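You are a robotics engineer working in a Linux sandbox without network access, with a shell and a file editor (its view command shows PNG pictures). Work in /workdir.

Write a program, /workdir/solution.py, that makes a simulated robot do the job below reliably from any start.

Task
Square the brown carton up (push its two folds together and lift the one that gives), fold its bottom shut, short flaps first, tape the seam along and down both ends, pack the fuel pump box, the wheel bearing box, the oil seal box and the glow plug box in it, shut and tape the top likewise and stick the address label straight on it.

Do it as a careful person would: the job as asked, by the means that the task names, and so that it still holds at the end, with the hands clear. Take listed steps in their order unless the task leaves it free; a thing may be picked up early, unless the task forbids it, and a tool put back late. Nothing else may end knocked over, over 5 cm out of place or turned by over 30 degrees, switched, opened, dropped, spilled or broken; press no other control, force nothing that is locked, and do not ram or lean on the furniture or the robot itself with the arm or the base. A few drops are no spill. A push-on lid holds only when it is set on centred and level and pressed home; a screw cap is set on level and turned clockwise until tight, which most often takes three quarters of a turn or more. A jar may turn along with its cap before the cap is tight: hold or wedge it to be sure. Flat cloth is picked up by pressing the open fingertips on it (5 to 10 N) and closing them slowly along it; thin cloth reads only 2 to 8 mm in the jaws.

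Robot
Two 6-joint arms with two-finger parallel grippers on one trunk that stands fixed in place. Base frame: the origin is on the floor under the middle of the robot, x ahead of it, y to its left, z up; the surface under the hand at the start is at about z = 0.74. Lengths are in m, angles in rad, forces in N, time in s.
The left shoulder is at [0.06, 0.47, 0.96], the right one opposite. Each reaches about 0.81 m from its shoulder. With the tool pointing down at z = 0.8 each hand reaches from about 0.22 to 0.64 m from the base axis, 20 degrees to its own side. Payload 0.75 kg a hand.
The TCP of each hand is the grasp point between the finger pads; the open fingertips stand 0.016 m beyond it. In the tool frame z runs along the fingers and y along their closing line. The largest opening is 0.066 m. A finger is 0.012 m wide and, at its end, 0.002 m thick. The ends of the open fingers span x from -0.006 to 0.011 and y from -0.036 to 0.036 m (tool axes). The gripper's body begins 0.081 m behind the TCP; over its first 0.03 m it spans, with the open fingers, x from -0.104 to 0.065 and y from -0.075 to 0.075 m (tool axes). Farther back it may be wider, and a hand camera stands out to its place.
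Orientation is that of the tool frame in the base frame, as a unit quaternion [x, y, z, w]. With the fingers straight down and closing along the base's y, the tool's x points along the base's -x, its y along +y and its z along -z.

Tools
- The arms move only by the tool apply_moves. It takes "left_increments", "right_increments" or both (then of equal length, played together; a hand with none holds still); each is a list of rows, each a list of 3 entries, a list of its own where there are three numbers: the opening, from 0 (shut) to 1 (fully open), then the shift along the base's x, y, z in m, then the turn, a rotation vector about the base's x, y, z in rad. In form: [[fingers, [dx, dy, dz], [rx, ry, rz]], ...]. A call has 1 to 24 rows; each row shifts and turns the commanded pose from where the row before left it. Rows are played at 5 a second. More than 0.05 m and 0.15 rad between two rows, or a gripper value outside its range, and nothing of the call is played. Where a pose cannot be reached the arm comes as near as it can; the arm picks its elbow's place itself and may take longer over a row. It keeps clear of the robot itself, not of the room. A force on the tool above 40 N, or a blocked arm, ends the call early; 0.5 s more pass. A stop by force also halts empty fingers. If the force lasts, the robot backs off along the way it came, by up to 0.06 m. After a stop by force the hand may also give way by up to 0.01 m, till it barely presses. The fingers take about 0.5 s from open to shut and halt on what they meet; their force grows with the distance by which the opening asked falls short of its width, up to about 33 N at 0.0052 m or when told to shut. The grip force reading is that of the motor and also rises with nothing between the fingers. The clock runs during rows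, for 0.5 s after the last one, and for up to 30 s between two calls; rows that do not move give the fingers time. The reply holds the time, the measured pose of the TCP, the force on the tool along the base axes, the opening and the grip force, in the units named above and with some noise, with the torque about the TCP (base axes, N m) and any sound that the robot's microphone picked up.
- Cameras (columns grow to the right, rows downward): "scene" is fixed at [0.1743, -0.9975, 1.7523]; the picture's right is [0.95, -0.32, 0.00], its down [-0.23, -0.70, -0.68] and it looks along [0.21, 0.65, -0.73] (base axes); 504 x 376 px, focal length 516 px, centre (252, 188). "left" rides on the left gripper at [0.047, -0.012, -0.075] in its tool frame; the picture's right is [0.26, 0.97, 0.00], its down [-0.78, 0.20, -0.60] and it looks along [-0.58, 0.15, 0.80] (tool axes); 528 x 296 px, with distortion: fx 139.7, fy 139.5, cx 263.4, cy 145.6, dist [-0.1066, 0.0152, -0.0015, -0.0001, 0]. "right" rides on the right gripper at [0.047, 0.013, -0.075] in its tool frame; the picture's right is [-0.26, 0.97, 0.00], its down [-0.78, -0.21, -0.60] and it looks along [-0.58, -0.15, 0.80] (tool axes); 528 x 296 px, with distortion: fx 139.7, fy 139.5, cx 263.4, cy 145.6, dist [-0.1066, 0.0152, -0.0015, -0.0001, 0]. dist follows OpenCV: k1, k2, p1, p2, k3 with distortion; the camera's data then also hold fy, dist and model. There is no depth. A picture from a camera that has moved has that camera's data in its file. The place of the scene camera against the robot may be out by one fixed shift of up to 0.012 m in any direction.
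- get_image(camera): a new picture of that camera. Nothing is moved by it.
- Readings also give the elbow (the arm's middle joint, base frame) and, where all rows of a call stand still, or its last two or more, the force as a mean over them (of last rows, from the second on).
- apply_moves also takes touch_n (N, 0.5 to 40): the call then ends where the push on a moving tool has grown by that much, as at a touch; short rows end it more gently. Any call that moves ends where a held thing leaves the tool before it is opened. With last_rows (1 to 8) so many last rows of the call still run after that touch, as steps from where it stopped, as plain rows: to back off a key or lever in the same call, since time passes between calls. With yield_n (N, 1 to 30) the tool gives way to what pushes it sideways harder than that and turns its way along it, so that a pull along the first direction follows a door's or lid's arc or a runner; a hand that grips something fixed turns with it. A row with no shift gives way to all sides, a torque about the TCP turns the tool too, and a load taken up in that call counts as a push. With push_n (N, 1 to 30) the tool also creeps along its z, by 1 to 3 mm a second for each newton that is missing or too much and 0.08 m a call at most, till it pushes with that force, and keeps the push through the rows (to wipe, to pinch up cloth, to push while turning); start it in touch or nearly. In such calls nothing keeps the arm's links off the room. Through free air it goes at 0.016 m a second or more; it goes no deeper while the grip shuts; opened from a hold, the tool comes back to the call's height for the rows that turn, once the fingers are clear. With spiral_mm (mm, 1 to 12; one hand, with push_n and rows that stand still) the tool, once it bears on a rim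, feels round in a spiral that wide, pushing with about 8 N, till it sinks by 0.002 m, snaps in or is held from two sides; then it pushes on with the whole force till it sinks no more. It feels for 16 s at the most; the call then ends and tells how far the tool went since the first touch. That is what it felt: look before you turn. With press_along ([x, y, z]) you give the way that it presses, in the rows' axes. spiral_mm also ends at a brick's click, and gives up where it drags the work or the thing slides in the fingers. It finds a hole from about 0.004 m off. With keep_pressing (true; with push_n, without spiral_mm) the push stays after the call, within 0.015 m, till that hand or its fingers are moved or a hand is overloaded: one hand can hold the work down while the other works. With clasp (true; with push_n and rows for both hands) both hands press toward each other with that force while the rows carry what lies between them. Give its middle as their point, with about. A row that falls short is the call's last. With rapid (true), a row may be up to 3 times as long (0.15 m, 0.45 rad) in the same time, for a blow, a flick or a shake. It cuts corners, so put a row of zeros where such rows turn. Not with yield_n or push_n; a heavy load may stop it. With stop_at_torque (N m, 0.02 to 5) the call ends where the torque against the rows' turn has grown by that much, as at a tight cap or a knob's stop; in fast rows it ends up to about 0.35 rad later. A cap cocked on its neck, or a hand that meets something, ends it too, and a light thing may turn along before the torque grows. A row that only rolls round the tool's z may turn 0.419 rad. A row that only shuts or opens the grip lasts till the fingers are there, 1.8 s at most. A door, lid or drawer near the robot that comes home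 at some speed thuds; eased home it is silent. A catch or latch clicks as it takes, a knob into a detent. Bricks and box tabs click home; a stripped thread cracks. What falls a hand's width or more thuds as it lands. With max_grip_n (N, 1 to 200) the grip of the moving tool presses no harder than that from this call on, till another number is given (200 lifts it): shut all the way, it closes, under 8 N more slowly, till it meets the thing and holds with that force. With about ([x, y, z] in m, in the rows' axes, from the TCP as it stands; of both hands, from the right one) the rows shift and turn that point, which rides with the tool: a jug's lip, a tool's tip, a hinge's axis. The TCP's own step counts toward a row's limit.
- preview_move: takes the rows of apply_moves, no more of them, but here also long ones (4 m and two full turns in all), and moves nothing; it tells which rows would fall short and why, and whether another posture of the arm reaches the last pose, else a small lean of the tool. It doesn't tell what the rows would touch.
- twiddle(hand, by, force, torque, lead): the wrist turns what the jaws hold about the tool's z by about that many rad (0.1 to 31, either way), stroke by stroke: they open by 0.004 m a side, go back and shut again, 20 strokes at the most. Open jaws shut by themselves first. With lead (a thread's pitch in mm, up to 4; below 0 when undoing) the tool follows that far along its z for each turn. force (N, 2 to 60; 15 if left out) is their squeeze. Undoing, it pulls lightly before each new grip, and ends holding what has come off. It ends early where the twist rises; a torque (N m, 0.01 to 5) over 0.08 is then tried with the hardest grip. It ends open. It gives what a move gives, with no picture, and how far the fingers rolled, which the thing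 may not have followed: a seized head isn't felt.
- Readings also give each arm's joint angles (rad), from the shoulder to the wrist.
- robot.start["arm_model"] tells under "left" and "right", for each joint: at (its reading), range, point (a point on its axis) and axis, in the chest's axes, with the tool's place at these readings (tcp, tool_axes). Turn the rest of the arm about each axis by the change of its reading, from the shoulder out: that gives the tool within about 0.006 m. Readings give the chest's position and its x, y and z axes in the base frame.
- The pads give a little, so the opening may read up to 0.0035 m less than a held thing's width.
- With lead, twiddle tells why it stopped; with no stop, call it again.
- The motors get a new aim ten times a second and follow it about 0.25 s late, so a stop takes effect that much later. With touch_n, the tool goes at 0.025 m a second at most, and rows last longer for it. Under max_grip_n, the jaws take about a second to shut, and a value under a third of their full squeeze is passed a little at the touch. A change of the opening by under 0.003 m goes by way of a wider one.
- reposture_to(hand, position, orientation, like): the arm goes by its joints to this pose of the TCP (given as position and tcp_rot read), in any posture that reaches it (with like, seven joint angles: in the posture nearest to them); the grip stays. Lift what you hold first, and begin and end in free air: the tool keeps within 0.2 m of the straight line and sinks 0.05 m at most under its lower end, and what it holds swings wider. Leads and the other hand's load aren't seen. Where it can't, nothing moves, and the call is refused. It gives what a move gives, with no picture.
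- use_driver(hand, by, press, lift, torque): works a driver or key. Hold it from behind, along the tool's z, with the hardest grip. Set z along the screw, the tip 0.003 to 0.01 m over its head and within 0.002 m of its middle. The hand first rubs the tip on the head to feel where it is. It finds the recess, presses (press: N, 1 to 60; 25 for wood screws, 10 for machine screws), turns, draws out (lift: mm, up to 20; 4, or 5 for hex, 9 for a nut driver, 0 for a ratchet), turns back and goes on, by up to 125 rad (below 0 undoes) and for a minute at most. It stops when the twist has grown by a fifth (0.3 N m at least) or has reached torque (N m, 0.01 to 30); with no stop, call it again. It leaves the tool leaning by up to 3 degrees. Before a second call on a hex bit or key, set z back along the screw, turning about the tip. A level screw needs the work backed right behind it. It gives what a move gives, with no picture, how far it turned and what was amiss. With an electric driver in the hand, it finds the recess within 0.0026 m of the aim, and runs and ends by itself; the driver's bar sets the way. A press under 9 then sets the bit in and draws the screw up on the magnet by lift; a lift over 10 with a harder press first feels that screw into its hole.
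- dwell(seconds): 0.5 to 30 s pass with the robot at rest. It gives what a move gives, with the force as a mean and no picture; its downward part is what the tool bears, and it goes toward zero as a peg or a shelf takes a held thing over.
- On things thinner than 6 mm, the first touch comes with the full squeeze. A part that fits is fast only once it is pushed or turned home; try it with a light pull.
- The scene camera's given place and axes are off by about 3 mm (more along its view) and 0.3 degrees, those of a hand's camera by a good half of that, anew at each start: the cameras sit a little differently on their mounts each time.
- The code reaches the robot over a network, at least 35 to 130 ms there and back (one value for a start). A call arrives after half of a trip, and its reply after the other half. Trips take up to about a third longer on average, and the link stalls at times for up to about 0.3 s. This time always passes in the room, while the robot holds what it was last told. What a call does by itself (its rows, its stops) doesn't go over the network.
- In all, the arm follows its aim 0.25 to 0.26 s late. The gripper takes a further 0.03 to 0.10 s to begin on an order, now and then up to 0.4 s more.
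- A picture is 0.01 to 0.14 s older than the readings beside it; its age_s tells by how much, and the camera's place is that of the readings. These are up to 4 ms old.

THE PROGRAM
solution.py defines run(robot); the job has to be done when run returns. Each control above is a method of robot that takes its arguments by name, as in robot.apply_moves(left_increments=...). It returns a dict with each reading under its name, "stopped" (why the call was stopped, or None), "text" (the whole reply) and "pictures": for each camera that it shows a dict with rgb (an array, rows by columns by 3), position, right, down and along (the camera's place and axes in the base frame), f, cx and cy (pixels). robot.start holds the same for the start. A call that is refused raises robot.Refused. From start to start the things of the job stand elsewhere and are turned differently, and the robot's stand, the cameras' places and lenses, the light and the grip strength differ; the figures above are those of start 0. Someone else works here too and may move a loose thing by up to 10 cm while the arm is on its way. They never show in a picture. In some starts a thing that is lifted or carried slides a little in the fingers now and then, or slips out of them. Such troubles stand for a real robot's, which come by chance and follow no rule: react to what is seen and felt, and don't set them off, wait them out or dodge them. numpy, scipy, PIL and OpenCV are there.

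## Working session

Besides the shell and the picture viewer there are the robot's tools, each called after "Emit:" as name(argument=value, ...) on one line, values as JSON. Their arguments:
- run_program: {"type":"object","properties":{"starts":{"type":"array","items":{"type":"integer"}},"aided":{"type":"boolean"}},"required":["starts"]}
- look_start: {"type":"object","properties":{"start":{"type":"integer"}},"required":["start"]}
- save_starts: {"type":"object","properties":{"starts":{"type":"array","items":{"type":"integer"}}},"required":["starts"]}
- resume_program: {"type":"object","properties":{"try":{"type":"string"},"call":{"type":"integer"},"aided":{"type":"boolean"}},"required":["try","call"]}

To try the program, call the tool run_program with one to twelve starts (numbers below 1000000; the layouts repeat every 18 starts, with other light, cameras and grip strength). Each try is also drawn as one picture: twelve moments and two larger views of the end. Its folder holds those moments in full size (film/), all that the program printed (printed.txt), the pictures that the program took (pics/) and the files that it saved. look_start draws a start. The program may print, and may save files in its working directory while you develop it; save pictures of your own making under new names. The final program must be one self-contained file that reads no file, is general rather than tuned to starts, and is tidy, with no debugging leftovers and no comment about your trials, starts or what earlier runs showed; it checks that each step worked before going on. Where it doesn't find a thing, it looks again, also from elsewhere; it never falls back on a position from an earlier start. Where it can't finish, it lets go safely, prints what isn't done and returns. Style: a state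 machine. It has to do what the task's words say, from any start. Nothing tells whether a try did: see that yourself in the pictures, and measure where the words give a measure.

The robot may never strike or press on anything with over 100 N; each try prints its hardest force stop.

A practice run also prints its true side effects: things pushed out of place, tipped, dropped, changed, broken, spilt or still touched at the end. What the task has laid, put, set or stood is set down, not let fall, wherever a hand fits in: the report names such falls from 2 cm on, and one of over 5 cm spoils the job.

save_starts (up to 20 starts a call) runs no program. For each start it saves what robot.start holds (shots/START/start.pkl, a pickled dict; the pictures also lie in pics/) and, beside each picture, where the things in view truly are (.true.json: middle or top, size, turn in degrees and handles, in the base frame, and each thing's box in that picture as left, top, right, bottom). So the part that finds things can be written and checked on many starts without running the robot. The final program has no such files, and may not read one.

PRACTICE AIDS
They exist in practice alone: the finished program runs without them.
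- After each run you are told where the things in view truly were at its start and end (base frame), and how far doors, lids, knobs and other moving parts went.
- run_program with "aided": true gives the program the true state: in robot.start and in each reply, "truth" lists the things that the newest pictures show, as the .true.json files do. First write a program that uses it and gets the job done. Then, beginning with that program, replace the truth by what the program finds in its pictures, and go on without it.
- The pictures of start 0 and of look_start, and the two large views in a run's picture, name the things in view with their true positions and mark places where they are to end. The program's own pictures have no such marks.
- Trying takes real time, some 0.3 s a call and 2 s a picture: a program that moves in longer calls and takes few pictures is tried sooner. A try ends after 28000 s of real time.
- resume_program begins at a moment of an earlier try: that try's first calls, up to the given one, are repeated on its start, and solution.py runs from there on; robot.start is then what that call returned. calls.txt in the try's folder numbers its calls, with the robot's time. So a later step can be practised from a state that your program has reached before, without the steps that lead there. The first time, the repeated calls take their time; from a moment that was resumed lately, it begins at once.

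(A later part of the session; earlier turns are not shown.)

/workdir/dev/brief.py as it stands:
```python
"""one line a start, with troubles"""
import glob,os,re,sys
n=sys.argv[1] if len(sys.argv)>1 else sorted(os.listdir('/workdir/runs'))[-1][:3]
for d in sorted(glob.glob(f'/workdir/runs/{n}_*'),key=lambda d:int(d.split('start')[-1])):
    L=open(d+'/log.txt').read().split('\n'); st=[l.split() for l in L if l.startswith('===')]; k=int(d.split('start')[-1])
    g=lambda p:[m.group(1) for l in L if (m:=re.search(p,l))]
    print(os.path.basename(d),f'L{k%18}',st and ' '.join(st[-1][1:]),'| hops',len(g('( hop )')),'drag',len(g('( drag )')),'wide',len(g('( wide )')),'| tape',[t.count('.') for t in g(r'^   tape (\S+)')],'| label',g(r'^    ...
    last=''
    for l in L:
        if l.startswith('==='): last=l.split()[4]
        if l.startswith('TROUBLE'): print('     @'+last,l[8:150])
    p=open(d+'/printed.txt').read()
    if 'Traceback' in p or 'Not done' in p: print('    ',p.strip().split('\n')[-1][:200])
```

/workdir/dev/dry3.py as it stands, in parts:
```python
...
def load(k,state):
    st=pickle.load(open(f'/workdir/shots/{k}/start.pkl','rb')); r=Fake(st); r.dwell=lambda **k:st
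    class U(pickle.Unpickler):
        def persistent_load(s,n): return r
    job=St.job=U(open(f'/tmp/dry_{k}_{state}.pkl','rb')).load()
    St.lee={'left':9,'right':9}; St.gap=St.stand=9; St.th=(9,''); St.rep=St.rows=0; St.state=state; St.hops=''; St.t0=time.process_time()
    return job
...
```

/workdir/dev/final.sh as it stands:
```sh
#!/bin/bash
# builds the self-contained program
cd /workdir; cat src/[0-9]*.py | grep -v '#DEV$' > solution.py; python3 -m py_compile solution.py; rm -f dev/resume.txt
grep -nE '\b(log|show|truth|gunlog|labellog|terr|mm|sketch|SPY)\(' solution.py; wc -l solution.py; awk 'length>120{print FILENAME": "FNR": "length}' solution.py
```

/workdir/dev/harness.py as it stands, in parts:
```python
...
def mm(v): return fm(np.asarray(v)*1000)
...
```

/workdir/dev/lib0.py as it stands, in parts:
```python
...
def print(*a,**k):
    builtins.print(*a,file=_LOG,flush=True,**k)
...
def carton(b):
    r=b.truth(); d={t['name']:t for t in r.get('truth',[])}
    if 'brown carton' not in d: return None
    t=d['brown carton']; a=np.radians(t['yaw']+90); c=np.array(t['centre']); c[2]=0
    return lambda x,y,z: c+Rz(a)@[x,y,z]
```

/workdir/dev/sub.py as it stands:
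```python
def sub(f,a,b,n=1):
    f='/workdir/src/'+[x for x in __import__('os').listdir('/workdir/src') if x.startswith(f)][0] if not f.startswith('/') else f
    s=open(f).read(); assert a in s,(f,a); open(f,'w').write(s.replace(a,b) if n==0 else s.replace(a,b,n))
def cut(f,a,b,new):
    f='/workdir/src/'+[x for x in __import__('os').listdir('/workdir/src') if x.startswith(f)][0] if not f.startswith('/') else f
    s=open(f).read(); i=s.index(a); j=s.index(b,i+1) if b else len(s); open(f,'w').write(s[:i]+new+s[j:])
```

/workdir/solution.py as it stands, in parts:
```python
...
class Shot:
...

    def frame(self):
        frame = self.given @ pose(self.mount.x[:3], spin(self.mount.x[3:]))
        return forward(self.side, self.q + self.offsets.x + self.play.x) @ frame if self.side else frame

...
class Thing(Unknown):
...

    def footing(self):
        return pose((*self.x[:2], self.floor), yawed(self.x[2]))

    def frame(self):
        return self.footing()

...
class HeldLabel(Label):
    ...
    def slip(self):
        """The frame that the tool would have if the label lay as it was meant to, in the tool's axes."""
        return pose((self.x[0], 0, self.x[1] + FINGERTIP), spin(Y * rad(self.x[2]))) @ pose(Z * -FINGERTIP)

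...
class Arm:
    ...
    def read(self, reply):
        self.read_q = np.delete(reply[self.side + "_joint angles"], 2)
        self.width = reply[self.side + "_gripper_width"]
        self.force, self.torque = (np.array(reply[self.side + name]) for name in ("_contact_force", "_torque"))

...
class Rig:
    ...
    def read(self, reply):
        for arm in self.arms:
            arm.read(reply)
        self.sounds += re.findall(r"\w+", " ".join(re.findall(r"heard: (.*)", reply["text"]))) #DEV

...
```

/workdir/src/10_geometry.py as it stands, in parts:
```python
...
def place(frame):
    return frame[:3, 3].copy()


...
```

```bash
cd /workdir; cat src/61_square.py src/62_fold.py
```

```text
    # -------- squaring the carton up

    def lay_out(self):
        """Drags the flat carton, if need be, to where the right hand has room at its near rim."""
        flat, arm, room = self.flat, self.right, self.room(self.flat)
        rim = level(border(*flat.parts[0][1][:2], count=25), 0.004)

        def after(change):
            return pose(place(flat.frame()) + vec(*change[:2], 0), yawed(flat.x[2] + change[2]))

        def cost(change):
            frame = after(change)
            cramped = (2 * max(max(0.325, self.edge + 0.025) - apply(frame, HOOK)[0], 0)
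                       + max(norm((apply(frame, (-0.135, -0.06, 0)) - SHOULDERS["left"]) * FLAT) - 0.72, 0))
            crowded = max(0.006 - room(apply(frame, rim)).min(), 0) if any(change) else 0
            return norm(change[:2]) + 0.002 * abs(change[2]) + 0.05 * any(change) + 8 * cramped + 80 * crowded

        for _ in range(4):
            change = min(product(np.arange(-12, 25) * 0.005, np.arange(-4, 5) * 0.01, np.arange(-4, 5) * 3), key=cost)
            if not any(change):
                break
            arm.grip = 1.0
            self.drag(arm, flat, tip_at(Z * 0.0125, leaning(90, 0)), after(change))
        return "take_flap"

    def take_flap(self):
        """The left hand holds the flat carton down; the right one works a finger under its upper long flap."""
        flat, left, right = self.flat, self.left, self.right

        def hook(*where):
            """The lower fingertip at a place by the rim, the hand as flat as the robot's stand allows."""
            frames = [lower_tip_at(apply(flat.frame(), HOOK + where), into_flap(carton_axes(flat.x[2], rise), 25), 0.45)
                      for rise in range(40, 66, 2)]
            return next((frame for frame in frames if right.gap_to_stand(frame) > 0.002), frames[-1])

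        def tip():
            return min((apply(inv(flat.frame()) @ right.frame, (0, k * right.width / 2, FINGERTIP)) - HOOK
                        for k in (1, -1)), key=lambda point: point[2])

        def hold(x, y, toward, tilt):
            frame = tip_at(apply(flat.frame(), (x, y, 0.008)), leaning(toward, tilt))
            return [raised(frame, 0.1), raised(frame, -0.01)]

        above, below = left.choose([hold(x, y, toward, tilt) for x, y in product((-0.075, -0.135), (0, -0.06))
                                    for toward, tilt in product((-45, -65, -85), (25, 35, 45, 55))])
        left.grip, right.grip = 1.0, 0.45
        left.travel(above, below)
        right.travel(raised(hook(0, -0.009, 0), 0.09), hook(0, -0.009, 0), hook(0.06, 0.02, 0.01), wrist=-1)
        if not self.still_there(flat, "left", "right", "scene"):
            return "lay_out"
        self.rig.move({left: [raised(below, 0.022)], right: [raised(hook(0, -0.009, 0), 0.01)]})
        left.touch(-Z, 0.03, "the flat carton")
        left.press(-Z * 10)
        right.settle()
        right.touch(-Z, 0.025, "the bench")
        floor = tip()[2]
        right.move(raised(hook(0, -0.009, 0), floor + 0.001))
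        right.touch(flat.frame()[:3, 1], 0.035, "the carton's rim", force=3)
        rim = tip()[1]
        right.move(hook(0, rim + 0.008, floor + 0.007), speed=0.02)
        right.settle(Z)
        right.move(hook(-0.012, rim + 0.016, floor + 0.007), hook(0.062, rim + 0.028, floor + 0.008), speed=0.03)
        right.grip = 0.0
        right.move(hook(0.062, rim + 0.012, floor + 0.014), speed=0.04)
        right.fingers(0.0)
        if right.width < 0.0008:
            raise Trouble("the right hand missed the flap")
        left.let_up(Z * 0.12)
        self.park(left)
        return "lift"

    def lift(self):
        right = self.right
        along, grip = self.flat.frame()[:3, 0], place(right.aim)
        rise = deg(np.arccos(abs(right.aim[2, 1])))
        flat = turned(self.flat.frame(), spin(along * rad(8 - rise)), grip)
        right.take(apply(flat, level(patch(0.367, 0.25, count=6), 0.005)), 0.03)
        self.flat.found = False
        right.move(shifted(right.aim, vec(0.005, 0, 0.04)),
                   shifted(turned(right.aim, spin(along * rad(rise - 26)), grip), vec(0.005, 0, 0.15)), speed=0.07)
        if not 0.0008 < right.width < 0.0048:
            raise Trouble("the right hand does not hold one flap alone")
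        right.travel(SHOWN)
        self.carton = Carton(right.frame @ pose(axes=into_flap(np.eye(3), 25).T) @ pose((0.006, 0, 0.003)), 6)
        self.carton.flaps[UPPER, RIGHT] = -8.5
        return "square_up"

    def square_up(self):
        """With a long wall's flap in each hand, pushes the folds together till the carton stays square."""
        carton, left, right = self.carton, self.left, self.right

        def pinch(back, aside=0.0):
            tool = into_flap(axes(carton.frame()) @ spin(X * rad(10)), -35)
            return pose(carton.flap_point(LEFT, FLAP, 0.055) - tool[:, 2] * back + carton.frame()[:3, 1] * aside, tool)

        left.grip, shots = 0.38, self.look("right", "scene")
        views = [pinch(0.09, -0.07), pinch(0.07, 0.06), pinch(0.06)]
        left.travel(*views, pinch(0))
        for view in views:
            left.move(view)
            shots += self.look("left")
        self.follow(shots, shift=0.007, turn=6, corner=0.8, flaps=vec(0, 0, 2.5, 0))
        left.move(pinch(0.022))
        left.settle()
        left.move(pinch(-0.006), speed=0.04)
        left.fingers(0.0)
        if not 0.0008 < left.width < 0.0042:
            raise Trouble("the left hand did not get hold of the lower flap")
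        start, frame, corner = {left: left.aim, right: right.aim}, axes(carton.frame()), carton.x[6]
        hold = inv(right.frame) @ carton.frame() @ carton.anchor()

        def shear(angles):
            shifts = [frame @ (heading(angle) - heading(corner)) * WIDTH for angle in angles]
            self.rig.move({left: [shifted(start[left], -shift * 0.3) for shift in shifts],
                           right: [shifted(start[right], shift * 0.7) for shift in shifts]}, speed=0.07)

        shear(np.linspace(corner, 142, 18)[1:])
        self.rig.robot.dwell(seconds=CREASING)
        shear(np.linspace(142, 92, 8)[1:])
        left.fingers(0.35)
        self.rig.move({left: [shifted(left.aim, -left.aim[:3, 2] * 0.03)],
                       right: [shifted(right.aim, -frame[:, 2] * 0.03)]})
        carton.base, carton.x[:7] = right.frame @ hold, (0, 0, 0, 0, 0, 0, 89)
        self.follow(self.look("left", "right", "scene"), shift=0.006, turn=3, corner=5, flaps=vec(2, 0, 4, 0))
        self.park(left)
        return "stand_up"

    def workplace(self):
        """The middle of the carton while it is worked on: on the bench, with room round it and for the gun."""
        room = self.room(self.carton)
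        walls = level(border(LENGTH, WIDTH, count=8), BENCH + 0.02) @ yawed(COURSE).T
        roll = heading(COURSE) * -0.2 + Z * (BENCH + 0.14)

        def cost(middle):
            return (norm(middle - vec(0.39, -0.2, 0)) + 6 * max(max(self.edge + 0.115, 0.362) - middle[0], 0)
                    + 3 * max(0.06 - room(walls + middle).min(), 0) + 4 * max(0.075 - room([roll + middle])[0], 0))

        return min(level(patch(0.1, 0.1, (0.385, -0.21), 20), 0), key=cost)

    def stand_up(self):
        """Stands the carton on its top flaps."""
        carton, arm = self.carton, self.right
        goal = pose(self.workplace() + Z * (BENCH + HINGES[LEFT] + FLAP), yawed(COURSE + (90 - carton.x[6]) * 0.5))
        for height in (0.09, 0.018):
            hold = inv(arm.frame) @ carton.frame()
            arm.move(raised(goal, height) @ inv(hold))
            carton.put(arm.frame @ hold)
            self.follow(self.look("right", "left", "scene"), shift=0.006, turn=3, corner=2, flaps=vec(0, 0, 3, 0))
        arm.move(raised(goal, 0.004) @ inv(inv(arm.frame) @ carton.frame()), speed=0.04)
        arm.touch(-Z, 0.025, "the bench", force=3)
        arm.release(0.45)
        arm.shift(-arm.aim[:3, 2] * 0.07)
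        carton.hanging = False
        carton.put(goal)
        self.follow(self.look("right", "left", "scene"), corner=2, flaps=vec(0, 0, 3, 0))
        return "fold_short"

    # -------- folding the flaps

    def rake(self, wall, along, *rest):
        """Folds a flap with the sloping back of a finger, which presses the carton down as well.

        rest: the fingertip's way on from there, as distance inward, height and the hand's tilt."""
        carton, arm, out = self.carton, self.right, self.carton.walls()[2][wall]
        angles = rad(np.linspace(min(carton.flaps[UPPER, wall], 53), 53, 5))
        way = [(FLAP * np.sin(a) - 0.018, FLAP * np.cos(a) - 0.016, 30) for a in angles]
        way = [np.add(way[0], (-0.004, 0.05, 0)), np.add(way[0], (-0.004, 0.012, 0)), *way, *rest]
        frames = arm.choose([[tip_at(carton.near(wall, inward, height, along), leaning(azimuth(out), tilt, roll))
                              @ pose(X * -0.015) for inward, height, tilt in way] for roll in (90, -90)])
        arm.grip = 0.0
        arm.travel(*frames)
        arm.move(frames[1])
        arm.settle()
        return frames[2:]

    def fold_short(self):
        for wall in (FAR, NEAR):
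            way = self.rake(wall, 0, (0.053, 0.013, 30), (0.054, -0.002, 30), (0.046, -0.018, 30))
            self.right.move(*way, speed=0.05)
            self.right.settle(Z)
            self.right.check_down("a short flap")
            self.rig.robot.dwell(seconds=CREASING)
            self.right.shift(Z * 0.146 - self.carton.walls()[2][wall] * 0.008)
            self.carton.flaps[UPPER, wall] = 66
            self.follow(self.look("right", "scene"), corner=1.5, flaps=np.eye(4)[wall] * 7 + 1)
        return "fold_long"

    def on_rim(self, *angles):
        """Frames in which the back of the left hand's lower finger lies on the LEFT flap's rim."""
        def frame(angle):
            tool = leaning(azimuth(self.carton.frame()[:3, 1]) + 25, np.interp(angle, (45, 90), (88, 63)), 90)
            tool = facing(tool, X)
            return pose(self.carton.flap_point(LEFT, FLAP, 0.076, angle), tool) @ pose(Y * 0.008 * np.sign(tool[2, 1]))

        return [frame(angle) for angle in angles]

    def fold_long(self):
        """The right hand holds both short flaps down from between them while the left one folds a long flap."""
        carton, left, right = self.carton, self.left, self.right
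        course, across, _ = axes(carton.frame()).T
        aside = np.interp(carton.flaps[UPPER, RIGHT], (-25, -5), (0.2, 0.1))
        tool = facing(pointing(course * 0.49 - across * aside - Z, course), across)
        covered = carton.flaps[UPPER, LEFT] > 35             # then the short flaps are held down already
        hold = tip_at(carton.near(LEFT, 0.081, 0.06 if covered else -0.019, 0.0265), tool)
        arc = self.on_rim(*np.linspace(min(carton.flaps[UPPER, LEFT], 45), 45, 5), 60, 75, 88)
        left.grip, right.grip = 0.0, 1.0
        right.travel(raised(hold, 0.13), hold)
        left.travel(raised(arc[0], 0.025), *arc)
        right.move(raised(hold, 0.045))
        right.settle()
        right.move(hold, speed=0.04)
        right.settle(Z)
        left.move(raised(arc[0], 0.006))
        left.settle()
        left.move(arc[0])
        left.press(across * 1.5 - Z * 7)
        left.move(*arc[1:5], speed=0.04)
        right.move(raised(hold, 0.02), shifted(hold, across * 0.02 + Z * 0.06), shifted(hold, across * 0.02 + Z * 0.14))
        left.press(-Z * 7)
        left.move(*arc[5:], speed=0.05)
        left.press(-Z * 12)
        left.check_down("the first long flap")
        carton.flaps[UPPER] = 90, 90, carton.flaps[UPPER, RIGHT], 90
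        self.follow(self.look("right", "left", "scene"), corner=1.5, flaps=vec(2, 0, 2, 0))
        return "shut"

    def brace(self, aside, along=0.0):
        """The left hand presses the carton down from beside the seam."""
        left, (course, across, _) = self.left, axes(self.carton.frame()).T
        above = shifted(self.on_rim(88)[0], Z * 0.012 - across * aside + course * along)
        if "press" in left.loads:
            left.let_up(Z * 0.015)
        else:
            left.grip = 0.0
            left.travel(raised(above, 0.03), raised(above, -0.03))
        left.move(above)
        left.touch(-Z, 0.035, "the carton")
        left.press(-Z * 14)

    def shut(self):
        """The right hand folds the other long flap; then a finger of the left one lies across the seam."""
        carton, left, right = self.carton, self.left, self.right
        pin = lower_tip_at(carton.near(LEFT, 0.06, CARD / 2, -0.025), axes(right.aim), right.grip)
        right.move(raised(pin, 0.012))
        right.press(-Z * 10, aim=pin)
        self.brace(0.034)
        right.let_up(Z * 0.12)
        way, arc = self.rake(RIGHT, 0.04, (0.051, 0.014, 20), (0.051, 0.002, 8)), self.on_rim(45, 60, 75, 90)
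        right.move(way[0])
        right.press(-Z * 4)
        right.move(*way[1:], speed=0.05)
        right.press(-Z * 13)
        right.check_down("the second long flap")
        left.let_up(Z * 0.06)
        left.move(*arc[:2], speed=0.05)
        left.press(-Z * 5)
        left.move(*arc[2:], speed=0.05)
        left.press(-Z * 14)
        left.check_down("the seam")
        right.let_up(Z * 0.12)
        carton.flaps[UPPER] = 90
        self.follow(self.look("right", "left", "scene"), corner=1.5, flaps=2)
        return "take_gun"
```

```bash
cd /workdir; python3 - <<'E'
exec(open('/workdir/dev/sub.py').read())
sub('40',"""    def frame(self):
        return (self.arm.frame @ self.slip()""","""    def footing(self):
        return (self.arm.frame @ self.slip()""")
E
echo 'def run(robot): light(); chaos(robot); steps(robot)' > dev/x7.py
dev/final.sh; cp solution.py keep/sol_fix1.py
python3 dev/brief.py 098 | cut -c1-260; grep -h -A3 -E "TROUBLE (pack|tape|take_gun|put_gun)" runs/09[5-9]*/log.txt | cut -c1-170 | head -70
```

```text
2423 solution.py
098_start2 L2 done at call 999 t=1312 cpu=87 | hops 12 drag 0 wide 0 | tape [0, 0] | label ['-0.37'] | down [2, -3, 1, 2]
098_start6 L6 done at call 1080 t=1466 cpu=90 | hops 10 drag 0 wide 0 | tape [0, 0] | label ['-0.16'] | down [2, 1, 4, 1]
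     @195 take_gun a move was cut short (stopped in row 10 (right hand): the held thing left the tool; the commanded pose is now the measured one)
098_start15 L15 done at call 921 t=1185 cpu=67 | hops 8 drag 0 wide 0 | tape [0, 0] | label ['0.687'] | down [3, 1, 2, 4]
098_start16 L16 done at call 1493 t=1947 cpu=137 | hops 9 drag 0 wide 0 | tape [0] | label [] | down [4, 0, 1, 4]
     @499 pack a move was cut short (stopped in row 4 (right hand): the held thing left the tool; the commanded pose is now the measured one)
     @914 put_gun_back a move was cut short (stopped in row 2 (right hand): the held thing left the tool; the commanded pose is now the measured one)
     @920 recover the tape gun is not in sight
     @983 recover the tape gun is not in sight
     @1045 recover the tape gun is not in sight
     @1107 recover the tape gun is not in sight
     @1169 recover the tape gun is not in sight
     @1231 recover the tape gun is not in sight
     @1293 recover the tape gun is not in sight
     @1355 recover the tape gun is not in sight
     @1417 recover the tape gun is not in sight
     Not done: fold and tape its top, stick the label straight on it
098_start21 L3 done at call 960 t=1317 cpu=82 | hops 9 drag 0 wide 0 | tape [0, 0] | label ['-0.29'] | down [3, -1, 0, 2]
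     @384 pack a move was cut short (stopped in row 4 (left hand): the held thing left the tool; the commanded pose is now the measured one)
098_start27 L9 done at call 913 t=1290 cpu=82 | hops 8 drag 0 wide 0 | tape [1, 0] | label ['-1.03'] | down [1, -2, 0, 1]
     @577 pack a move was cut short (stopped in row 1 (left hand): the held thing left the tool; the commanded pose is now the measured one)
098_start36 L0 done at call 909 t=1174 cpu=73 | hops 8 drag 0 wide 0 | tape [0, 0] | label ['0.134'] | down [4, -3, 2, 1]
098_start38 L2 done at call 955 t=1350 cpu=72 | hops 9 drag 0 wide 2 | tape [1, 0] | label ['-0.79'] | down [5, -3, 0, 0]
098_start44 L8 done at call 922 t=1264 cpu=67 | hops 9 drag 0 wide 1 | tape [1, 0] | label ['-0.47'] | down [5, 0, 3, 4]
098_start50 L14 done at call 904 t=1206 cpu=68 | hops 8 drag 0 wide 0 | tape [0, 0] | label ['-0.00'] | down [3, 0, 0, 4]
098_start51 L15 done at call 898 t=1173 cpu=67 | hops 8 drag 0 wide 2 | tape [0, 0] | label ['-0.48'] | down [2, 1, 4, 5]
098_start53 L17 done at call 956 t=1259 cpu=72 | hops 10 drag 0 wide 0 | tape [1, 0] | label ['0.603'] | down [3, 1, 2, 5]
TROUBLE put_gun_back a move was cut short (stopped in row 3 (right hand): the held thing left the tool; the commanded pose is now the measured one)
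 #1153 l (358,272,1027) e(-2,2,-3) r(-0,1,-0) F(-1,0,-0) w0.0 lee0.93
 #1153 r (401,-599,887) e(0,0,0) r(0,0,0) F(0,0,-2) w0.0 lee0.63
   TRUTH trouble #1156 o(385,-205,792) az-29 w(-0.00,-0.00,-1.00) th88 U(90,90,90,90) L(90,90,90,90)
--
TROUBLE tape injected slip
 #233 l (313,-180,924) e(-2,-2,0) r(-0,-0,0) F(-1,2,14) w0.0 lee0.40
 #233 r (534,-627,967) e(0,0,0) r(0,0,0) F(-2,2,-1) w0.0 lee0.61
   TRUTH trouble #236 o(380,-212,866) az151 w(-0.00,-0.00,1.00) th87 U(90,0,90,90) L(-1,1,3,-1)
--
TROUBLE pack a move was cut short (stopped in row 4 (right hand): the held thing left the tool; the commanded pose is now the measured one)
 #514 l (328,450,1030) e(-2,0,0) r(-0,-0,0) F(0,0,1) w65.6 lee0.91
 #514 r (551,-311,805) e(0,0,0) r(0,0,0) F(3,0,-0) w0.0 lee0.44
   TRUTH trouble #517 o(397,-198,793) az-29 w(0.00,0.00,-1.00) th87 U(90,90,90,90) L(-17,1,-24,-1)
--
TROUBLE put_gun_back a move was cut short (stopped in row 2 (right hand): the held thing left the tool; the commanded pose is now the measured one)
 #917 l (327,451,1030) e(-3,1,-0) r(-0,0,0) F(-0,-0,0) w0.0 lee0.90
 #917 r (475,-517,866) e(0,0,0) r(0,0,0) F(1,0,-0) w0.0 lee0.28
   TRUTH trouble #920 o(398,-198,792) az-29 w(0.00,0.00,-1.00) th88 U(90,90,90,90) L(90,90,90,90)
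--
TROUBLE pack a move was cut short (stopped in row 4 (left hand): the held thing left the tool; the commanded pose is now the measured one)
 #406 l (515,202,827) e(0,0,0) r(0,0,0) F(0,0,-1) w0.0 lee0.57
 #406 r (361,-270,1033) e(1,0,3) r(-0,-0,0) F(-0,-1,-1) w66.0 lee0.92
   TRUTH trouble #409 o(398,-197,792) az-28 w(-0.00,-0.00,-1.00) th87 U(90,90,90,90) L(-17,1,-23,-1)
--
TROUBLE pack a move was cut short (stopped in row 1 (left hand): the held thing left the tool; the commanded pose is now the measured one)
 #597 l (275,73,807) e(0,0,0) r(0,0,0) F(-0,0,1) w0.0 lee0.41
 #597 r (297,-621,1029) e(-3,-1,-1) r(0,0,0) F(-0,0,-1) w66.1 lee0.92
   TRUTH trouble #600 o(382,-204,792) az-31 w(0.00,-0.00,-1.00) th87 U(90,90,90,90) L(-16,1,-24,-1)
--
TROUBLE take_gun a move was cut short (stopped in row 10 (right hand): the held thing left the tool; the commanded pose is now the measured one)
 #212 l (331,-161,927) e(-2,-2,3) r(-0,0,0) F(-1,3,4) w0.0 lee0.43
 #212 r (510,-579,876) e(0,0,0) r(0,0,0) F(0,-0,0) w0.0 lee0.35
   TRUTH trouble #215 o(397,-191,866) az151 w(-0.00,-0.00,1.00) th87 U(88,90,89,90) L(-2,0,4,-0)
```

```bash
cd /workdir; cat src/10_geometry.py src/20_kinematics.py | sed -n 1,210p; ls runs/094_start21 runs/098_start2 | head -20; cat runs/094_start2[137]/printed.txt
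```

```text
"""Sets up, packs, tapes and labels a carton with two arms.

The program is a state machine (class Job, at the end). It rests on three layers: a model
of the arms, a fit of simple shapes to the edges in the pictures, and moves that make up
for the arms' sag and friction. Lengths are in m, forces in N, and named angles in degrees.
"""
import re #DEV
from collections import Counter
from contextlib import suppress
from functools import cached_property, lru_cache
from itertools import product

import cv2
import numpy as np
from scipy.spatial.transform import Rotation


class Trouble(Exception):
    """A step did not work."""


# ---------------------------------------------------------------- geometry

X, Y, Z = np.eye(3)
FLAT = np.array([1.0, 1.0, 0.0])
rad, deg, norm, inv = np.radians, np.degrees, np.linalg.norm, np.linalg.inv


def vec(*values):
    return np.array(values, float)


def first(items):
    return items[0]


def level(points, height):
    return np.column_stack([points, np.full(len(points), height)])


def unit(v):
    return np.asarray(v, float) / norm(v)


def wrap(angle, period=360.0):
    return (angle + period / 2) % period - period / 2


def heading(angle):
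    return vec(np.cos(rad(angle)), np.sin(rad(angle)), 0)


def azimuth(v):
    return deg(np.arctan2(v[1], v[0]))


def spin(rotvec):
    return cv2.Rodrigues(np.asarray(rotvec, float))[0]


def rotvec(matrix):
    return Rotation.from_matrix(matrix).as_rotvec()


def yawed(angle):
    return spin(Z * rad(angle))


def pose(place=(0, 0, 0), axes=np.eye(3)):
    matrix = np.eye(4)
    matrix[:3, :3], matrix[:3, 3] = axes, place
    return matrix


def place(frame):
    return frame[:3, 3].copy()


def axes(frame):
    return frame[:3, :3].copy()


def shifted(frame, shift):
    return pose(place(frame) + shift, axes(frame))


def turned(frame, turn, centre):
    """The frame after a turn (a matrix) about a point."""
    return pose(centre + turn @ (place(frame) - centre), turn @ axes(frame))


def apply(frame, points):
    return np.asarray(points, float) @ frame[:3, :3].T + frame[:3, 3]


def difference(start, end):
    """Shift and rotation vector that lead from one frame to another."""
    return place(end) - place(start), rotvec(axes(end) @ axes(start).T)


def between(start, end, step, turn):
    """Evenly spaced frames that lead to the end, the start left out."""
    shift, swing = difference(start, end)
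    count = int(np.ceil(max(norm(shift) / step, norm(swing) / turn, 1e-9)))
    return [pose(place(start) + shift * k / count, spin(swing * k / count) @ axes(start))
            for k in range(1, count + 1)]


def pointing(fingers, closing):
    """Tool axes from the direction of the fingers and, roughly, their closing line."""
    z = unit(fingers)
    y = unit(closing - z * (closing @ z))
    return np.column_stack([np.cross(y, z), y, z])


def leaning(toward, tilt, roll=0.0):
    """Tool axes with the fingers swung out of the vertical toward an azimuth."""
    return yawed(toward) @ spin(-Y * rad(tilt)) @ np.diag([-1.0, 1, -1]) @ yawed(roll)


def facing(tool, camera_side):
    """The same grip, rolled by half a turn if that brings the camera to the given side."""
    return tool if tool[:, 0] @ camera_side > 0 else tool @ yawed(180)


# ---------------------------------------------------------------- the arms' model

SIDES = {"left": -1.0, "right": 1.0}
SHOULDERS = {"left": vec(0.06, 0.47, 0.96), "right": vec(0.06, -0.47, 0.96)}
UPPER_ARM, CRANK, FOREARM, HAND = np.hypot(0.3, 0.06), np.arctan2(0.06, 0.3), 0.3, 0.2
LIMITS = np.array([[-3.054, -1.815, 0.035, -3.054, -1.832, -3.054],
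                   [3.054, 1.221, 3.106, 3.054, 2.199, 3.054]])
OPENING, FINGERTIP = 0.066, 0.016
BULK = 30                                            # so many of an arm's balls come before its fingers


def chain(side, q):
    """The tool's frame, with a point on each joint's axis and that axis."""
    sign, frame, points, lines = SIDES[side], np.eye(3), [SHOULDERS[side]] * 2, []
    for joint, line in enumerate((Z * sign, Y, Y, Z * sign, Y, Z * sign)):
        lines.append(frame @ line)
        frame = frame @ spin(line * q[joint])
        if joint == 1:
            points.append(points[0] + frame @ vec(0.06, 0, 0.3))
        elif joint == 2:
            points += [points[2] + frame[:, 2] * FOREARM] * 3
    return pose(points[3] + frame[:, 2] * HAND, frame), np.array(points), np.array(lines)


def forward(side, q):
    return chain(side, q)[0]


def postures(side, tool):
    """The joint angles that give a tool frame, limits aside: none, or one for each wrist."""
    sign, wrist = SIDES[side], place(tool) - tool[:3, 2] * HAND - SHOULDERS[side]
    cosine = (wrist @ wrist - UPPER_ARM ** 2 - FOREARM ** 2) / (2 * UPPER_ARM * FOREARM)
    if abs(cosine) > 1:
        return []
    swing, bend = np.arctan2(wrist[1], wrist[0]), np.arccos(cosine)
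    lean = (np.arctan2(norm(wrist[:2]), wrist[2])
            - np.arctan2(FOREARM * np.sin(bend), UPPER_ARM + FOREARM * cosine))
    m = (spin(Z * swing) @ spin(Y * (lean + bend))).T @ axes(tool)
    return [vec(sign * swing, lean - CRANK, bend + CRANK, sign * np.arctan2(k * m[1, 2], k * m[0, 2]),
                k * np.arccos(np.clip(m[2, 2], -1, 1)), sign * np.arctan2(k * m[2, 1], -k * m[2, 0]))
            for k in (1, -1)]


def posture_near(side, tool, q):
    found = [q + wrap(other - q, 2 * np.pi) for other in postures(side, tool)]
    return min(found, key=lambda other: np.abs(other - q).sum(), default=None)


def leeway(q):
    """How far a posture is from the joint limits and from a straight wrist or elbow."""
    return min((q - LIMITS[0]).min(), (LIMITS[1] - q).min(), abs(q[4]), q[2] - CRANK)


def leeway_along(side, q, frames):
    """The least leeway on straight moves through the frames; below 0 where they fail."""
    least, last = leeway(q), forward(side, q)
    for frame in frames:
        for step in between(last, frame, 0.03, 0.1):
            q = posture_near(side, step, q)
            if q is None or least < 0:
                return -1.0
            least = min(least, leeway(q))
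        last = frame
    return least


def body(side, q, width):
    """Balls (x, y, z, radius) that cover the arm and its hand."""
    tool, points, _ = chain(side, q)
    balls = [(0, y, -0.096, 0.03) for y in np.linspace(-0.055, 0.055, 5)]
    balls += [(0.05, 0, -0.085, 0.025), (-0.045, 0, -0.12, 0.028), (-0.085, 0, -0.125, 0.033),
              (0, 0, -0.14, 0.038), (0, 0, -0.2, 0.045)]
    balls += [(k * 0.014, j * (width / 2 + 0.022), -0.07, 0.016) for k in (1, -1) for j in (1, -1)]
    for z, radius in ((0.011, 0.005), (0.002, 0.007), (-0.01, 0.009), (-0.025, 0.012),
                      (-0.043, 0.016), (-0.065, 0.02)):
        balls += [(0, k * (width / 2 + radius * 0.8), z, radius) for k in (1, -1)]
    balls = np.array(balls)
    balls[:, :3] = apply(tool, balls[:, :3])
    links = np.vstack([np.linspace(points[1], points[2], 8), np.linspace(points[2], points[3], 8)])
    return np.vstack([np.column_stack([links, np.full(len(links), 0.04)]), balls])


runs/094_start21:
calls.txt
film.png
printed.txt
solution.py

runs/098_start2:
calls.pkl
calls.txt
f0998.pkl
film.png
gun224_0.png
gun224_1.png
gun224_2.png
gun230_0.png
gun230_1.png
gun230_2.png
gun846_0.png
gun846_1.png
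gun846_2.png
pack: a move was cut short (stopped in row 11 (left hand): the held thing left the tool; the commanded pose is now the measured one)
pack: a move was cut short (stopped in row 1 (right hand): the force on the tool passed its limit at 49 N (the readings are from after the stop); the commanded pose is now the measured one)
take_gun: a move was cut short (stopped in row 8 (right hand): the held thing left the tool; the commanded pose is now the measured one)
pack: a move was cut short (stopped in row 16 (right hand): the held thing left the tool; the commanded pose is now the measured one)
pack: the fuel pump box is not in the right hand
pack: a move was cut short (stopped in row 4 (left hand): the held thing left the tool; the commanded pose is now the measured one)
```

```bash
cd /workdir; cat dev/dry2.py; echo ------; cat dev/drypatch.py; echo -----; cat dev/dry3.py; grep -l "=== pack" runs/0[89]*/log.txt | tr '\n' ' ' | sed 's#runs/##g; s#/log.txt##g'
```

```text
"""kinematic dry run: python dry2.py layouts... ; perfect tracking, no vision"""
import glob,json,pickle,sys,time,os,traceback
exec(''.join(open(f).read() for f in sorted(glob.glob('/workdir/src/[0-9]*.py'))))
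_o=open('/workdir/dev/offl.py').read().split('\n'); exec('\n'.join(_o[2:]))
WORLD=pickle.load(open('/workdir/dev/world.pkl','rb')) if os.path.exists('/workdir/dev/world.pkl') else {}
class St: pass
def note(rig,arms):
    for a in arms:
        a.read_q=a.aim_q.copy(); a.width=max(a.grip*OPENING,getattr(a,'fakew',0.0024))
        St.lee[a.side]=min(St.lee[a.side],leeway(a.aim_q))
    b=[a.balls(a.aim_q) for a in rig.arms]
    e=[x[:42] for x in b] if St.state in('square_up','turn_over','stand_up') else b
    St.gap=min(St.gap,(norm(e[0][:,None,:3]-e[1][:,:3],axis=2)-e[0][:,None,3]-e[1][:,3]).min())
    if St.state in('square_up','stand_up'): b=e
    d=distance_to([STAND]); St.stand=min(St.stand,min((d(x[:,:3])-x[:,3]).min() for x in b))
    j=St.job; ts=[t for t in j.standing() if t is not j.carton and t is not j.flat and t not in j.packed and t is not getattr(j,'target',None)]
    for t in ts:
        d=distance_to(t.blocks()); g=min((d(x[:,:3])-x[:,3]).min() for x in b)
        if g<St.th[0]: St.th=(g,t.name[:4])
def play(s,joints):
    for qs in zip(*joints.values()):
        for a,q in zip(joints,qs): a.aim_q=np.array(q)
        note(s,joints); St.rows+=1
Rig.play=play; Rig.send=lambda s,c:None
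def rep(s,q): s.aim_q=q; s.read_q=q.copy(); St.rep+=1
Arm.reposture=rep; Arm.settle=lambda *a,**k:None
def feel(s,d,limit,*a,**k): s.shift(d*limit*0.45); return True
Arm.feel=feel
Job.follow=lambda *a,**k:None; Job.find_again=lambda *a,**k:0.0; Job.look=lambda *a:[]
if os.path.exists('/workdir/dev/drypatch.py'): exec(open('/workdir/dev/drypatch.py').read())
def dry(k,verbose):
    st=pickle.load(open(f'/workdir/shots/{k}/start.pkl','rb')); job=St.job=Job(Fake(st)); th=truth_of(k); job.rig.robot.dwell=lambda **k:st
    job.eye=np.array(st['pictures']['scene']['position']); job.left_end=0.2; job.edge=bench_edge([job.rig.shot('scene',st['pictures']['scene'])])
    for t in job.things:
        x=true_x(t,th); x=WORLD.get(k,{}).get(t.name) if x is None else x
        t.found=True; t.x=np.array(x if x is not None else (0.5,-0.55,8) if t is job.gun else (0.79,-0.2,-90),float)
    for a in job.rig.arms: a.aim_q=a.read_q=a.posture_for([pose((0.36,-0.27*SIDES[a.side],1.03),leaning(0,10))])[0]
    state='lay_out'; out=f'{k} edge {job.edge:.3f}: '; n=0
    while hasattr(job,state) and n<60:
        St.lee={'left':9,'right':9}; St.gap=St.stand=9; St.th=(9,''); St.rep=St.rows=0; St.state=state; n+=1
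        try: nx=getattr(job,state)()
        except Trouble as e: print(getattr(St,"hops","")); St.hops=""; out+=f'\n   !! {state}: {e} line {[f.lineno for f in traceback.extract_tb(e.__traceback__)][1]}'; break
        if verbose or min(St.lee.values())<0.08 or St.gap<0.012 or St.stand<0.0 or St.th[0]<0.008:
            out+=f"\n   {state}: lee {min(St.lee['left'],1):.2f} {min(St.lee['right'],1):.2f} arms {min(St.gap,1)*1000:.0f} stand {min(St.stand,1)*1000:.0f} {St.th[1]} {min(St.th[0],1)*1000:.0f} rep {St.rep} rows {St.rows}"
        if nx=='fold_short' and state=='stand_up': out+=f' at {mm(place(job.carton.frame())[:2])} flat {mm(job.flat.x[:2])}'
        state=nx
    print(out,flush=True)
if __name__=='__main__':
    v='-v' in sys.argv
    for k in [int(a) for a in sys.argv[1:] if a!='-v'] or range(18): dry(k,v)
------
labellog=gunlog=truth=show=lambda *a,**k:None
fit=lambda *a,**k:None
_f=Arm.fingers
def _fingers(s,o):
    s.fakew={'take_gun':0.0216}.get(St.state,0.0024) if s.side=='right' else 0.0024; _f(s,o)
Arm.fingers=_fingers
if os.environ.get('Q'):
    _t=Arm.travel
    def _travel(s,*f,**k):
        g=s.posture_for(f,k.get('wrist',0))
        if St.state in os.environ['Q'].split(','): print('  travel',St.state,s.side,fm(s.aim_q,2),'->',g[0] is not None and fm(g[0],2),f'{g[1]:.2f}',mm(place(f[0])))
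        return _t(s,*f,**k)
    Arm.travel=_travel
log=lambda *a,**k:None
def _torque(s):
    f,p=s.loads.get('press',(np.zeros(3),np.zeros(3))); return np.cross(axes(s.aim)@p,f)*1.3
Arm.torque=property(_torque,lambda s,v:None)
_ct=Job.check_tape
def _check(s):
    try: _ct(s)
    except Trouble: raise
    return 'take_label' if s.upright else 'turn_over'
Job.check_tape=_check
terr=lambda *a:''
def locate(*a,**k): a[0].quality=1; return True
_pk=Job.pick
def _pick(s,arm,box,grip):
    s.target=box; St.hops=getattr(St,'hops','')+f' {box.name.split()[1][:4]}:{arm.side[0]}{deg(np.arccos(-grip[2,2])):.0f}'; return _pk(s,arm,box,grip)
Job.pick=_pick; Job.check_hold=lambda *a:None
_st=Job.standing
_fs=Job.fold_short
def _fold(s):
    if s.upright: print('   hops',St.hops,'cpu %.0f'%(time.process_time()-St.t0)); St.hops=''
    else: St.t0=time.process_time()
    return _fs(s)
Job.fold_short=_fold
class _Ev:
    def quality(s): return 1
fit=lambda *a,**k:_Ev(); Thing.likeness=lambda *a:1; sketch=lambda *a:0
Job.check_label=lambda s:'done'
_sd=Rig.play
def _pl(s,j):
    if St.state=='spread':
        for a in j: a.fakew=0.0024
    _sd(s,j)
Rig.play=_pl
Arm.check_down=lambda *a:None
_dr=Job.drag
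def _drag(s,arm,t,grip,goal):
    if t is not s.flat: s.target=t; St.hops=getattr(St,'hops','')+f' DRAG {t.name.split()[1][:4]}:{arm.side[0]}{deg(np.arccos(-grip[2,2])):.0f}'
    return _dr(s,arm,t,grip,goal)
Job.drag=_drag
def _spread(s,f=Job.spread):
    r=f(s); s.carton.flaps[UPPER,LEFT]=-18; s.carton.flaps[UPPER,RIGHT]=-23; return r
Job.spread=_spread
-----
"""from saved dry states: dry3.py state layouts"""
exec(open('/workdir/dev/dry2.py').read().split("if __name__")[0])
import copy
class P(pickle.Pickler):
    def persistent_id(s,o):
        if isinstance(o,Fake): return 'R'
def save(job,k,state):
    with open(f'/tmp/dry_{k}_{state}.pkl','wb') as f: P(f).dump(job)
def load(k,state):
    st=pickle.load(open(f'/workdir/shots/{k}/start.pkl','rb')); r=Fake(st); r.dwell=lambda **k:st
    class U(pickle.Unpickler):
        def persistent_load(s,n): return r
    job=St.job=U(open(f'/tmp/dry_{k}_{state}.pkl','rb')).load()
    St.lee={'left':9,'right':9}; St.gap=St.stand=9; St.th=(9,''); St.rep=St.rows=0; St.state=state; St.hops=''; St.t0=time.process_time()
    return job
if __name__=='__main__':
    state=sys.argv[1]
    for k in map(int,sys.argv[2:]):
        def stop(s): save(s,k,state); return 'end'
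        setattr(Job,state,stop); dry(k,False)
085_start0 085_start10 085_start2 085_start5 085_start6 085_start7 085_start9 091_start10 092_start6 093_start0 093_start1 093_start11 093_start14 093_start15 093_start16 093_start17 093_start2 093_start5 093_start8 093_start9 095_start23 095_start27 098_start15 098_start16 098_start2 098_start21 098_start27 098_start36 098_start38 098_start44 098_start50 098_start51 098_start53 098_start6 
```

```bash
cd /workdir; time (python3 dev/dry3.py pack 0 1 2 3 4 5 6 7 8 > /tmp/a.txt 2>&1 & python3 dev/dry3.py pack 9 10 11 12 13 14 15 16 17 > /tmp/b.txt 2>&1; wait); tail -3 /tmp/a.txt | cut -c1-200; ls /tmp/dry_*; cat > dev/h1.py <<'E'
exec(open('/workdir/dev/dry3.py').read().split("if __name__")[0])
for k in range(18):
    j=load(k,'pack'); print(k,'edge %.3f'%j.edge,'carton',mm(place(j.carton.frame())),'gun',mm(j.gun.x[:2]),'%.0f'%j.gun.x[2],'leaf',mm(j.leaflet.x[:2]),'%.0f'%j.leaflet.x[2],'feed',mm(j.feeder.x[:2]),*[mm(b.x[:2]) for b in j.boxes])
E
python3 dev/h1.py
```

```text
8 edge 0.243:  at (388,-202) flat (454,-179)
   take_gun: lee 1.00 0.26 arms 96 stand 85 tape -2 rep 0 rows 63
   tape: lee 0.21 0.32 arms 1 stand 56 leaf 32 rep 1 rows 201
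/tmp/dry_0_pack.pkl
/tmp/dry_10_pack.pkl
/tmp/dry_11_pack.pkl
/tmp/dry_12_pack.pkl
/tmp/dry_13_pack.pkl
/tmp/dry_14_pack.pkl
/tmp/dry_15_pack.pkl
/tmp/dry_16_pack.pkl
/tmp/dry_17_pack.pkl
/tmp/dry_1_pack.pkl
/tmp/dry_2_pack.pkl
/tmp/dry_3_pack.pkl
/tmp/dry_4_pack.pkl
/tmp/dry_5_pack.pkl
/tmp/dry_6_pack.pkl
/tmp/dry_7_pack.pkl
/tmp/dry_8_pack.pkl
/tmp/dry_9_pack.pkl
real	1m22.600s
user	2m37.645s
sys	0m0.356s
Traceback (most recent call last):
  File "/workdir/dev/h1.py", line 1, in <module>
    exec(open('/workdir/dev/dry3.py').read().split("if __name__")[0])
    ~~~~^^^^^^^^^^^^^^^^^^^^^^^^^^^^^^^^^^^^^^^^^^^^^^^^^^^^^^^^^^^^^
  File "<string>", line 2
    exec(open('/workdir/dev/dry2.py').read().split("
                                                   ^
SyntaxError: unterminated string literal (detected at line 2)
```

```bash
cd /workdir; cat > dev/dry4.py <<'E'
exec(open('/workdir/dev/dry3.py').read().rsplit("if __name__",1)[0])
E
cat > dev/h1.py <<'E'
exec(open('/workdir/dev/dry4.py').read())
for k in range(18):
    j=load(k,'pack'); print(k,'edge %.3f'%j.edge,'carton',mm(place(j.carton.frame())),'gun',mm(j.gun.x[:2]),'%.0f'%j.gun.x[2],'leaf',mm(j.leaflet.x[:2]),'%.0f'%j.leaflet.x[2],'feed',mm(j.feeder.x[:2]),*[mm(b.x[:2]) for b in j.boxes])
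E
python3 dev/h1.py
```

```text
0 edge 0.297 carton (413,-208,792) gun (518,-596) 11 leaf (856,-249) 271 feed (610,83) (496,192) (351,12) (542,-32) (384,192)
1 edge 0.249 carton (388,-202,792) gun (500,-550) 8 leaf (807,-218) 269 feed (560,133) (378,225) (574,17) (428,103) (301,192)
2 edge 0.306 carton (422,-202,792) gun (550,-583) 10 leaf (823,-236) 277 feed (636,106) (520,108) (366,74) (514,-1) (387,147)
3 edge 0.297 carton (413,-202,792) gun (528,-473) 15 leaf (790,-200) -90 feed (633,177) (510,195) (407,69) (516,65) (351,204)
4 edge 0.294 carton (413,-222,792) gun (519,-582) 11 leaf (862,-233) 271 feed (610,83) (499,108) (361,-5) (504,-23) (370,138)
5 edge 0.243 carton (382,-208,792) gun (470,-630) 5 leaf (799,-291) 271 feed (560,33) (428,136) (529,-80) (429,-41) (442,51)
6 edge 0.291 carton (408,-202,792) gun (550,-527) -14 leaf (838,-257) 271 feed (600,175) (494,200) (390,116) (478,39) (392,223)
7 edge 0.249 carton (388,-202,792) gun (503,-483) -8 leaf (795,-163) 276 feed (589,177) (479,196) (303,66) (476,97) (396,100)
8 edge 0.243 carton (388,-202,792) gun (565,-469) 5 leaf (790,-200) -90 feed (561,187) (440,286) (324,98) (437,179) (328,198)
9 edge 0.198 carton (382,-202,792) gun (436,-587) 15 leaf (676,-190) -81 feed (539,170) (417,181) (298,28) (415,45) (300,140)
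10 edge 0.246 carton (382,-218,792) gun (505,-565) -16 leaf (801,-369) 273 feed (583,69) (470,120) (358,-15) (456,23) (332,99)
11 edge 0.243 carton (388,-202,792) gun (460,-537) 5 leaf (800,-197) 271 feed (560,133) (316,161) (316,49) (459,92) (412,264)
12 edge 0.198 carton (362,-188,792) gun (453,-528) 5 leaf (674,-203) -105 feed (560,119) (407,208) (298,24) (388,34) (302,192)
13 edge 0.288 carton (402,-202,792) gun (509,-546) 5 leaf (847,-205) 271 feed (610,133) (505,169) (499,244) (547,25) (346,204)
14 edge 0.261 carton (388,-202,792) gun (464,-491) 7 leaf (720,-170) -80 feed (553,129) (413,239) (344,93) (446,82) (298,206)
15 edge 0.249 carton (388,-202,792) gun (502,-522) 7 leaf (720,-200) -85 feed (584,118) (398,248) (355,85) (440,74) (308,261)
16 edge 0.288 carton (402,-202,792) gun (509,-499) 12 leaf (852,-160) 269 feed (610,183) (494,179) (329,95) (417,77) (358,207)
17 edge 0.243 carton (388,-202,792) gun (574,-514) -11 leaf (823,-206) 272 feed (587,53) (538,199) (326,71) (414,127) (313,199)
```

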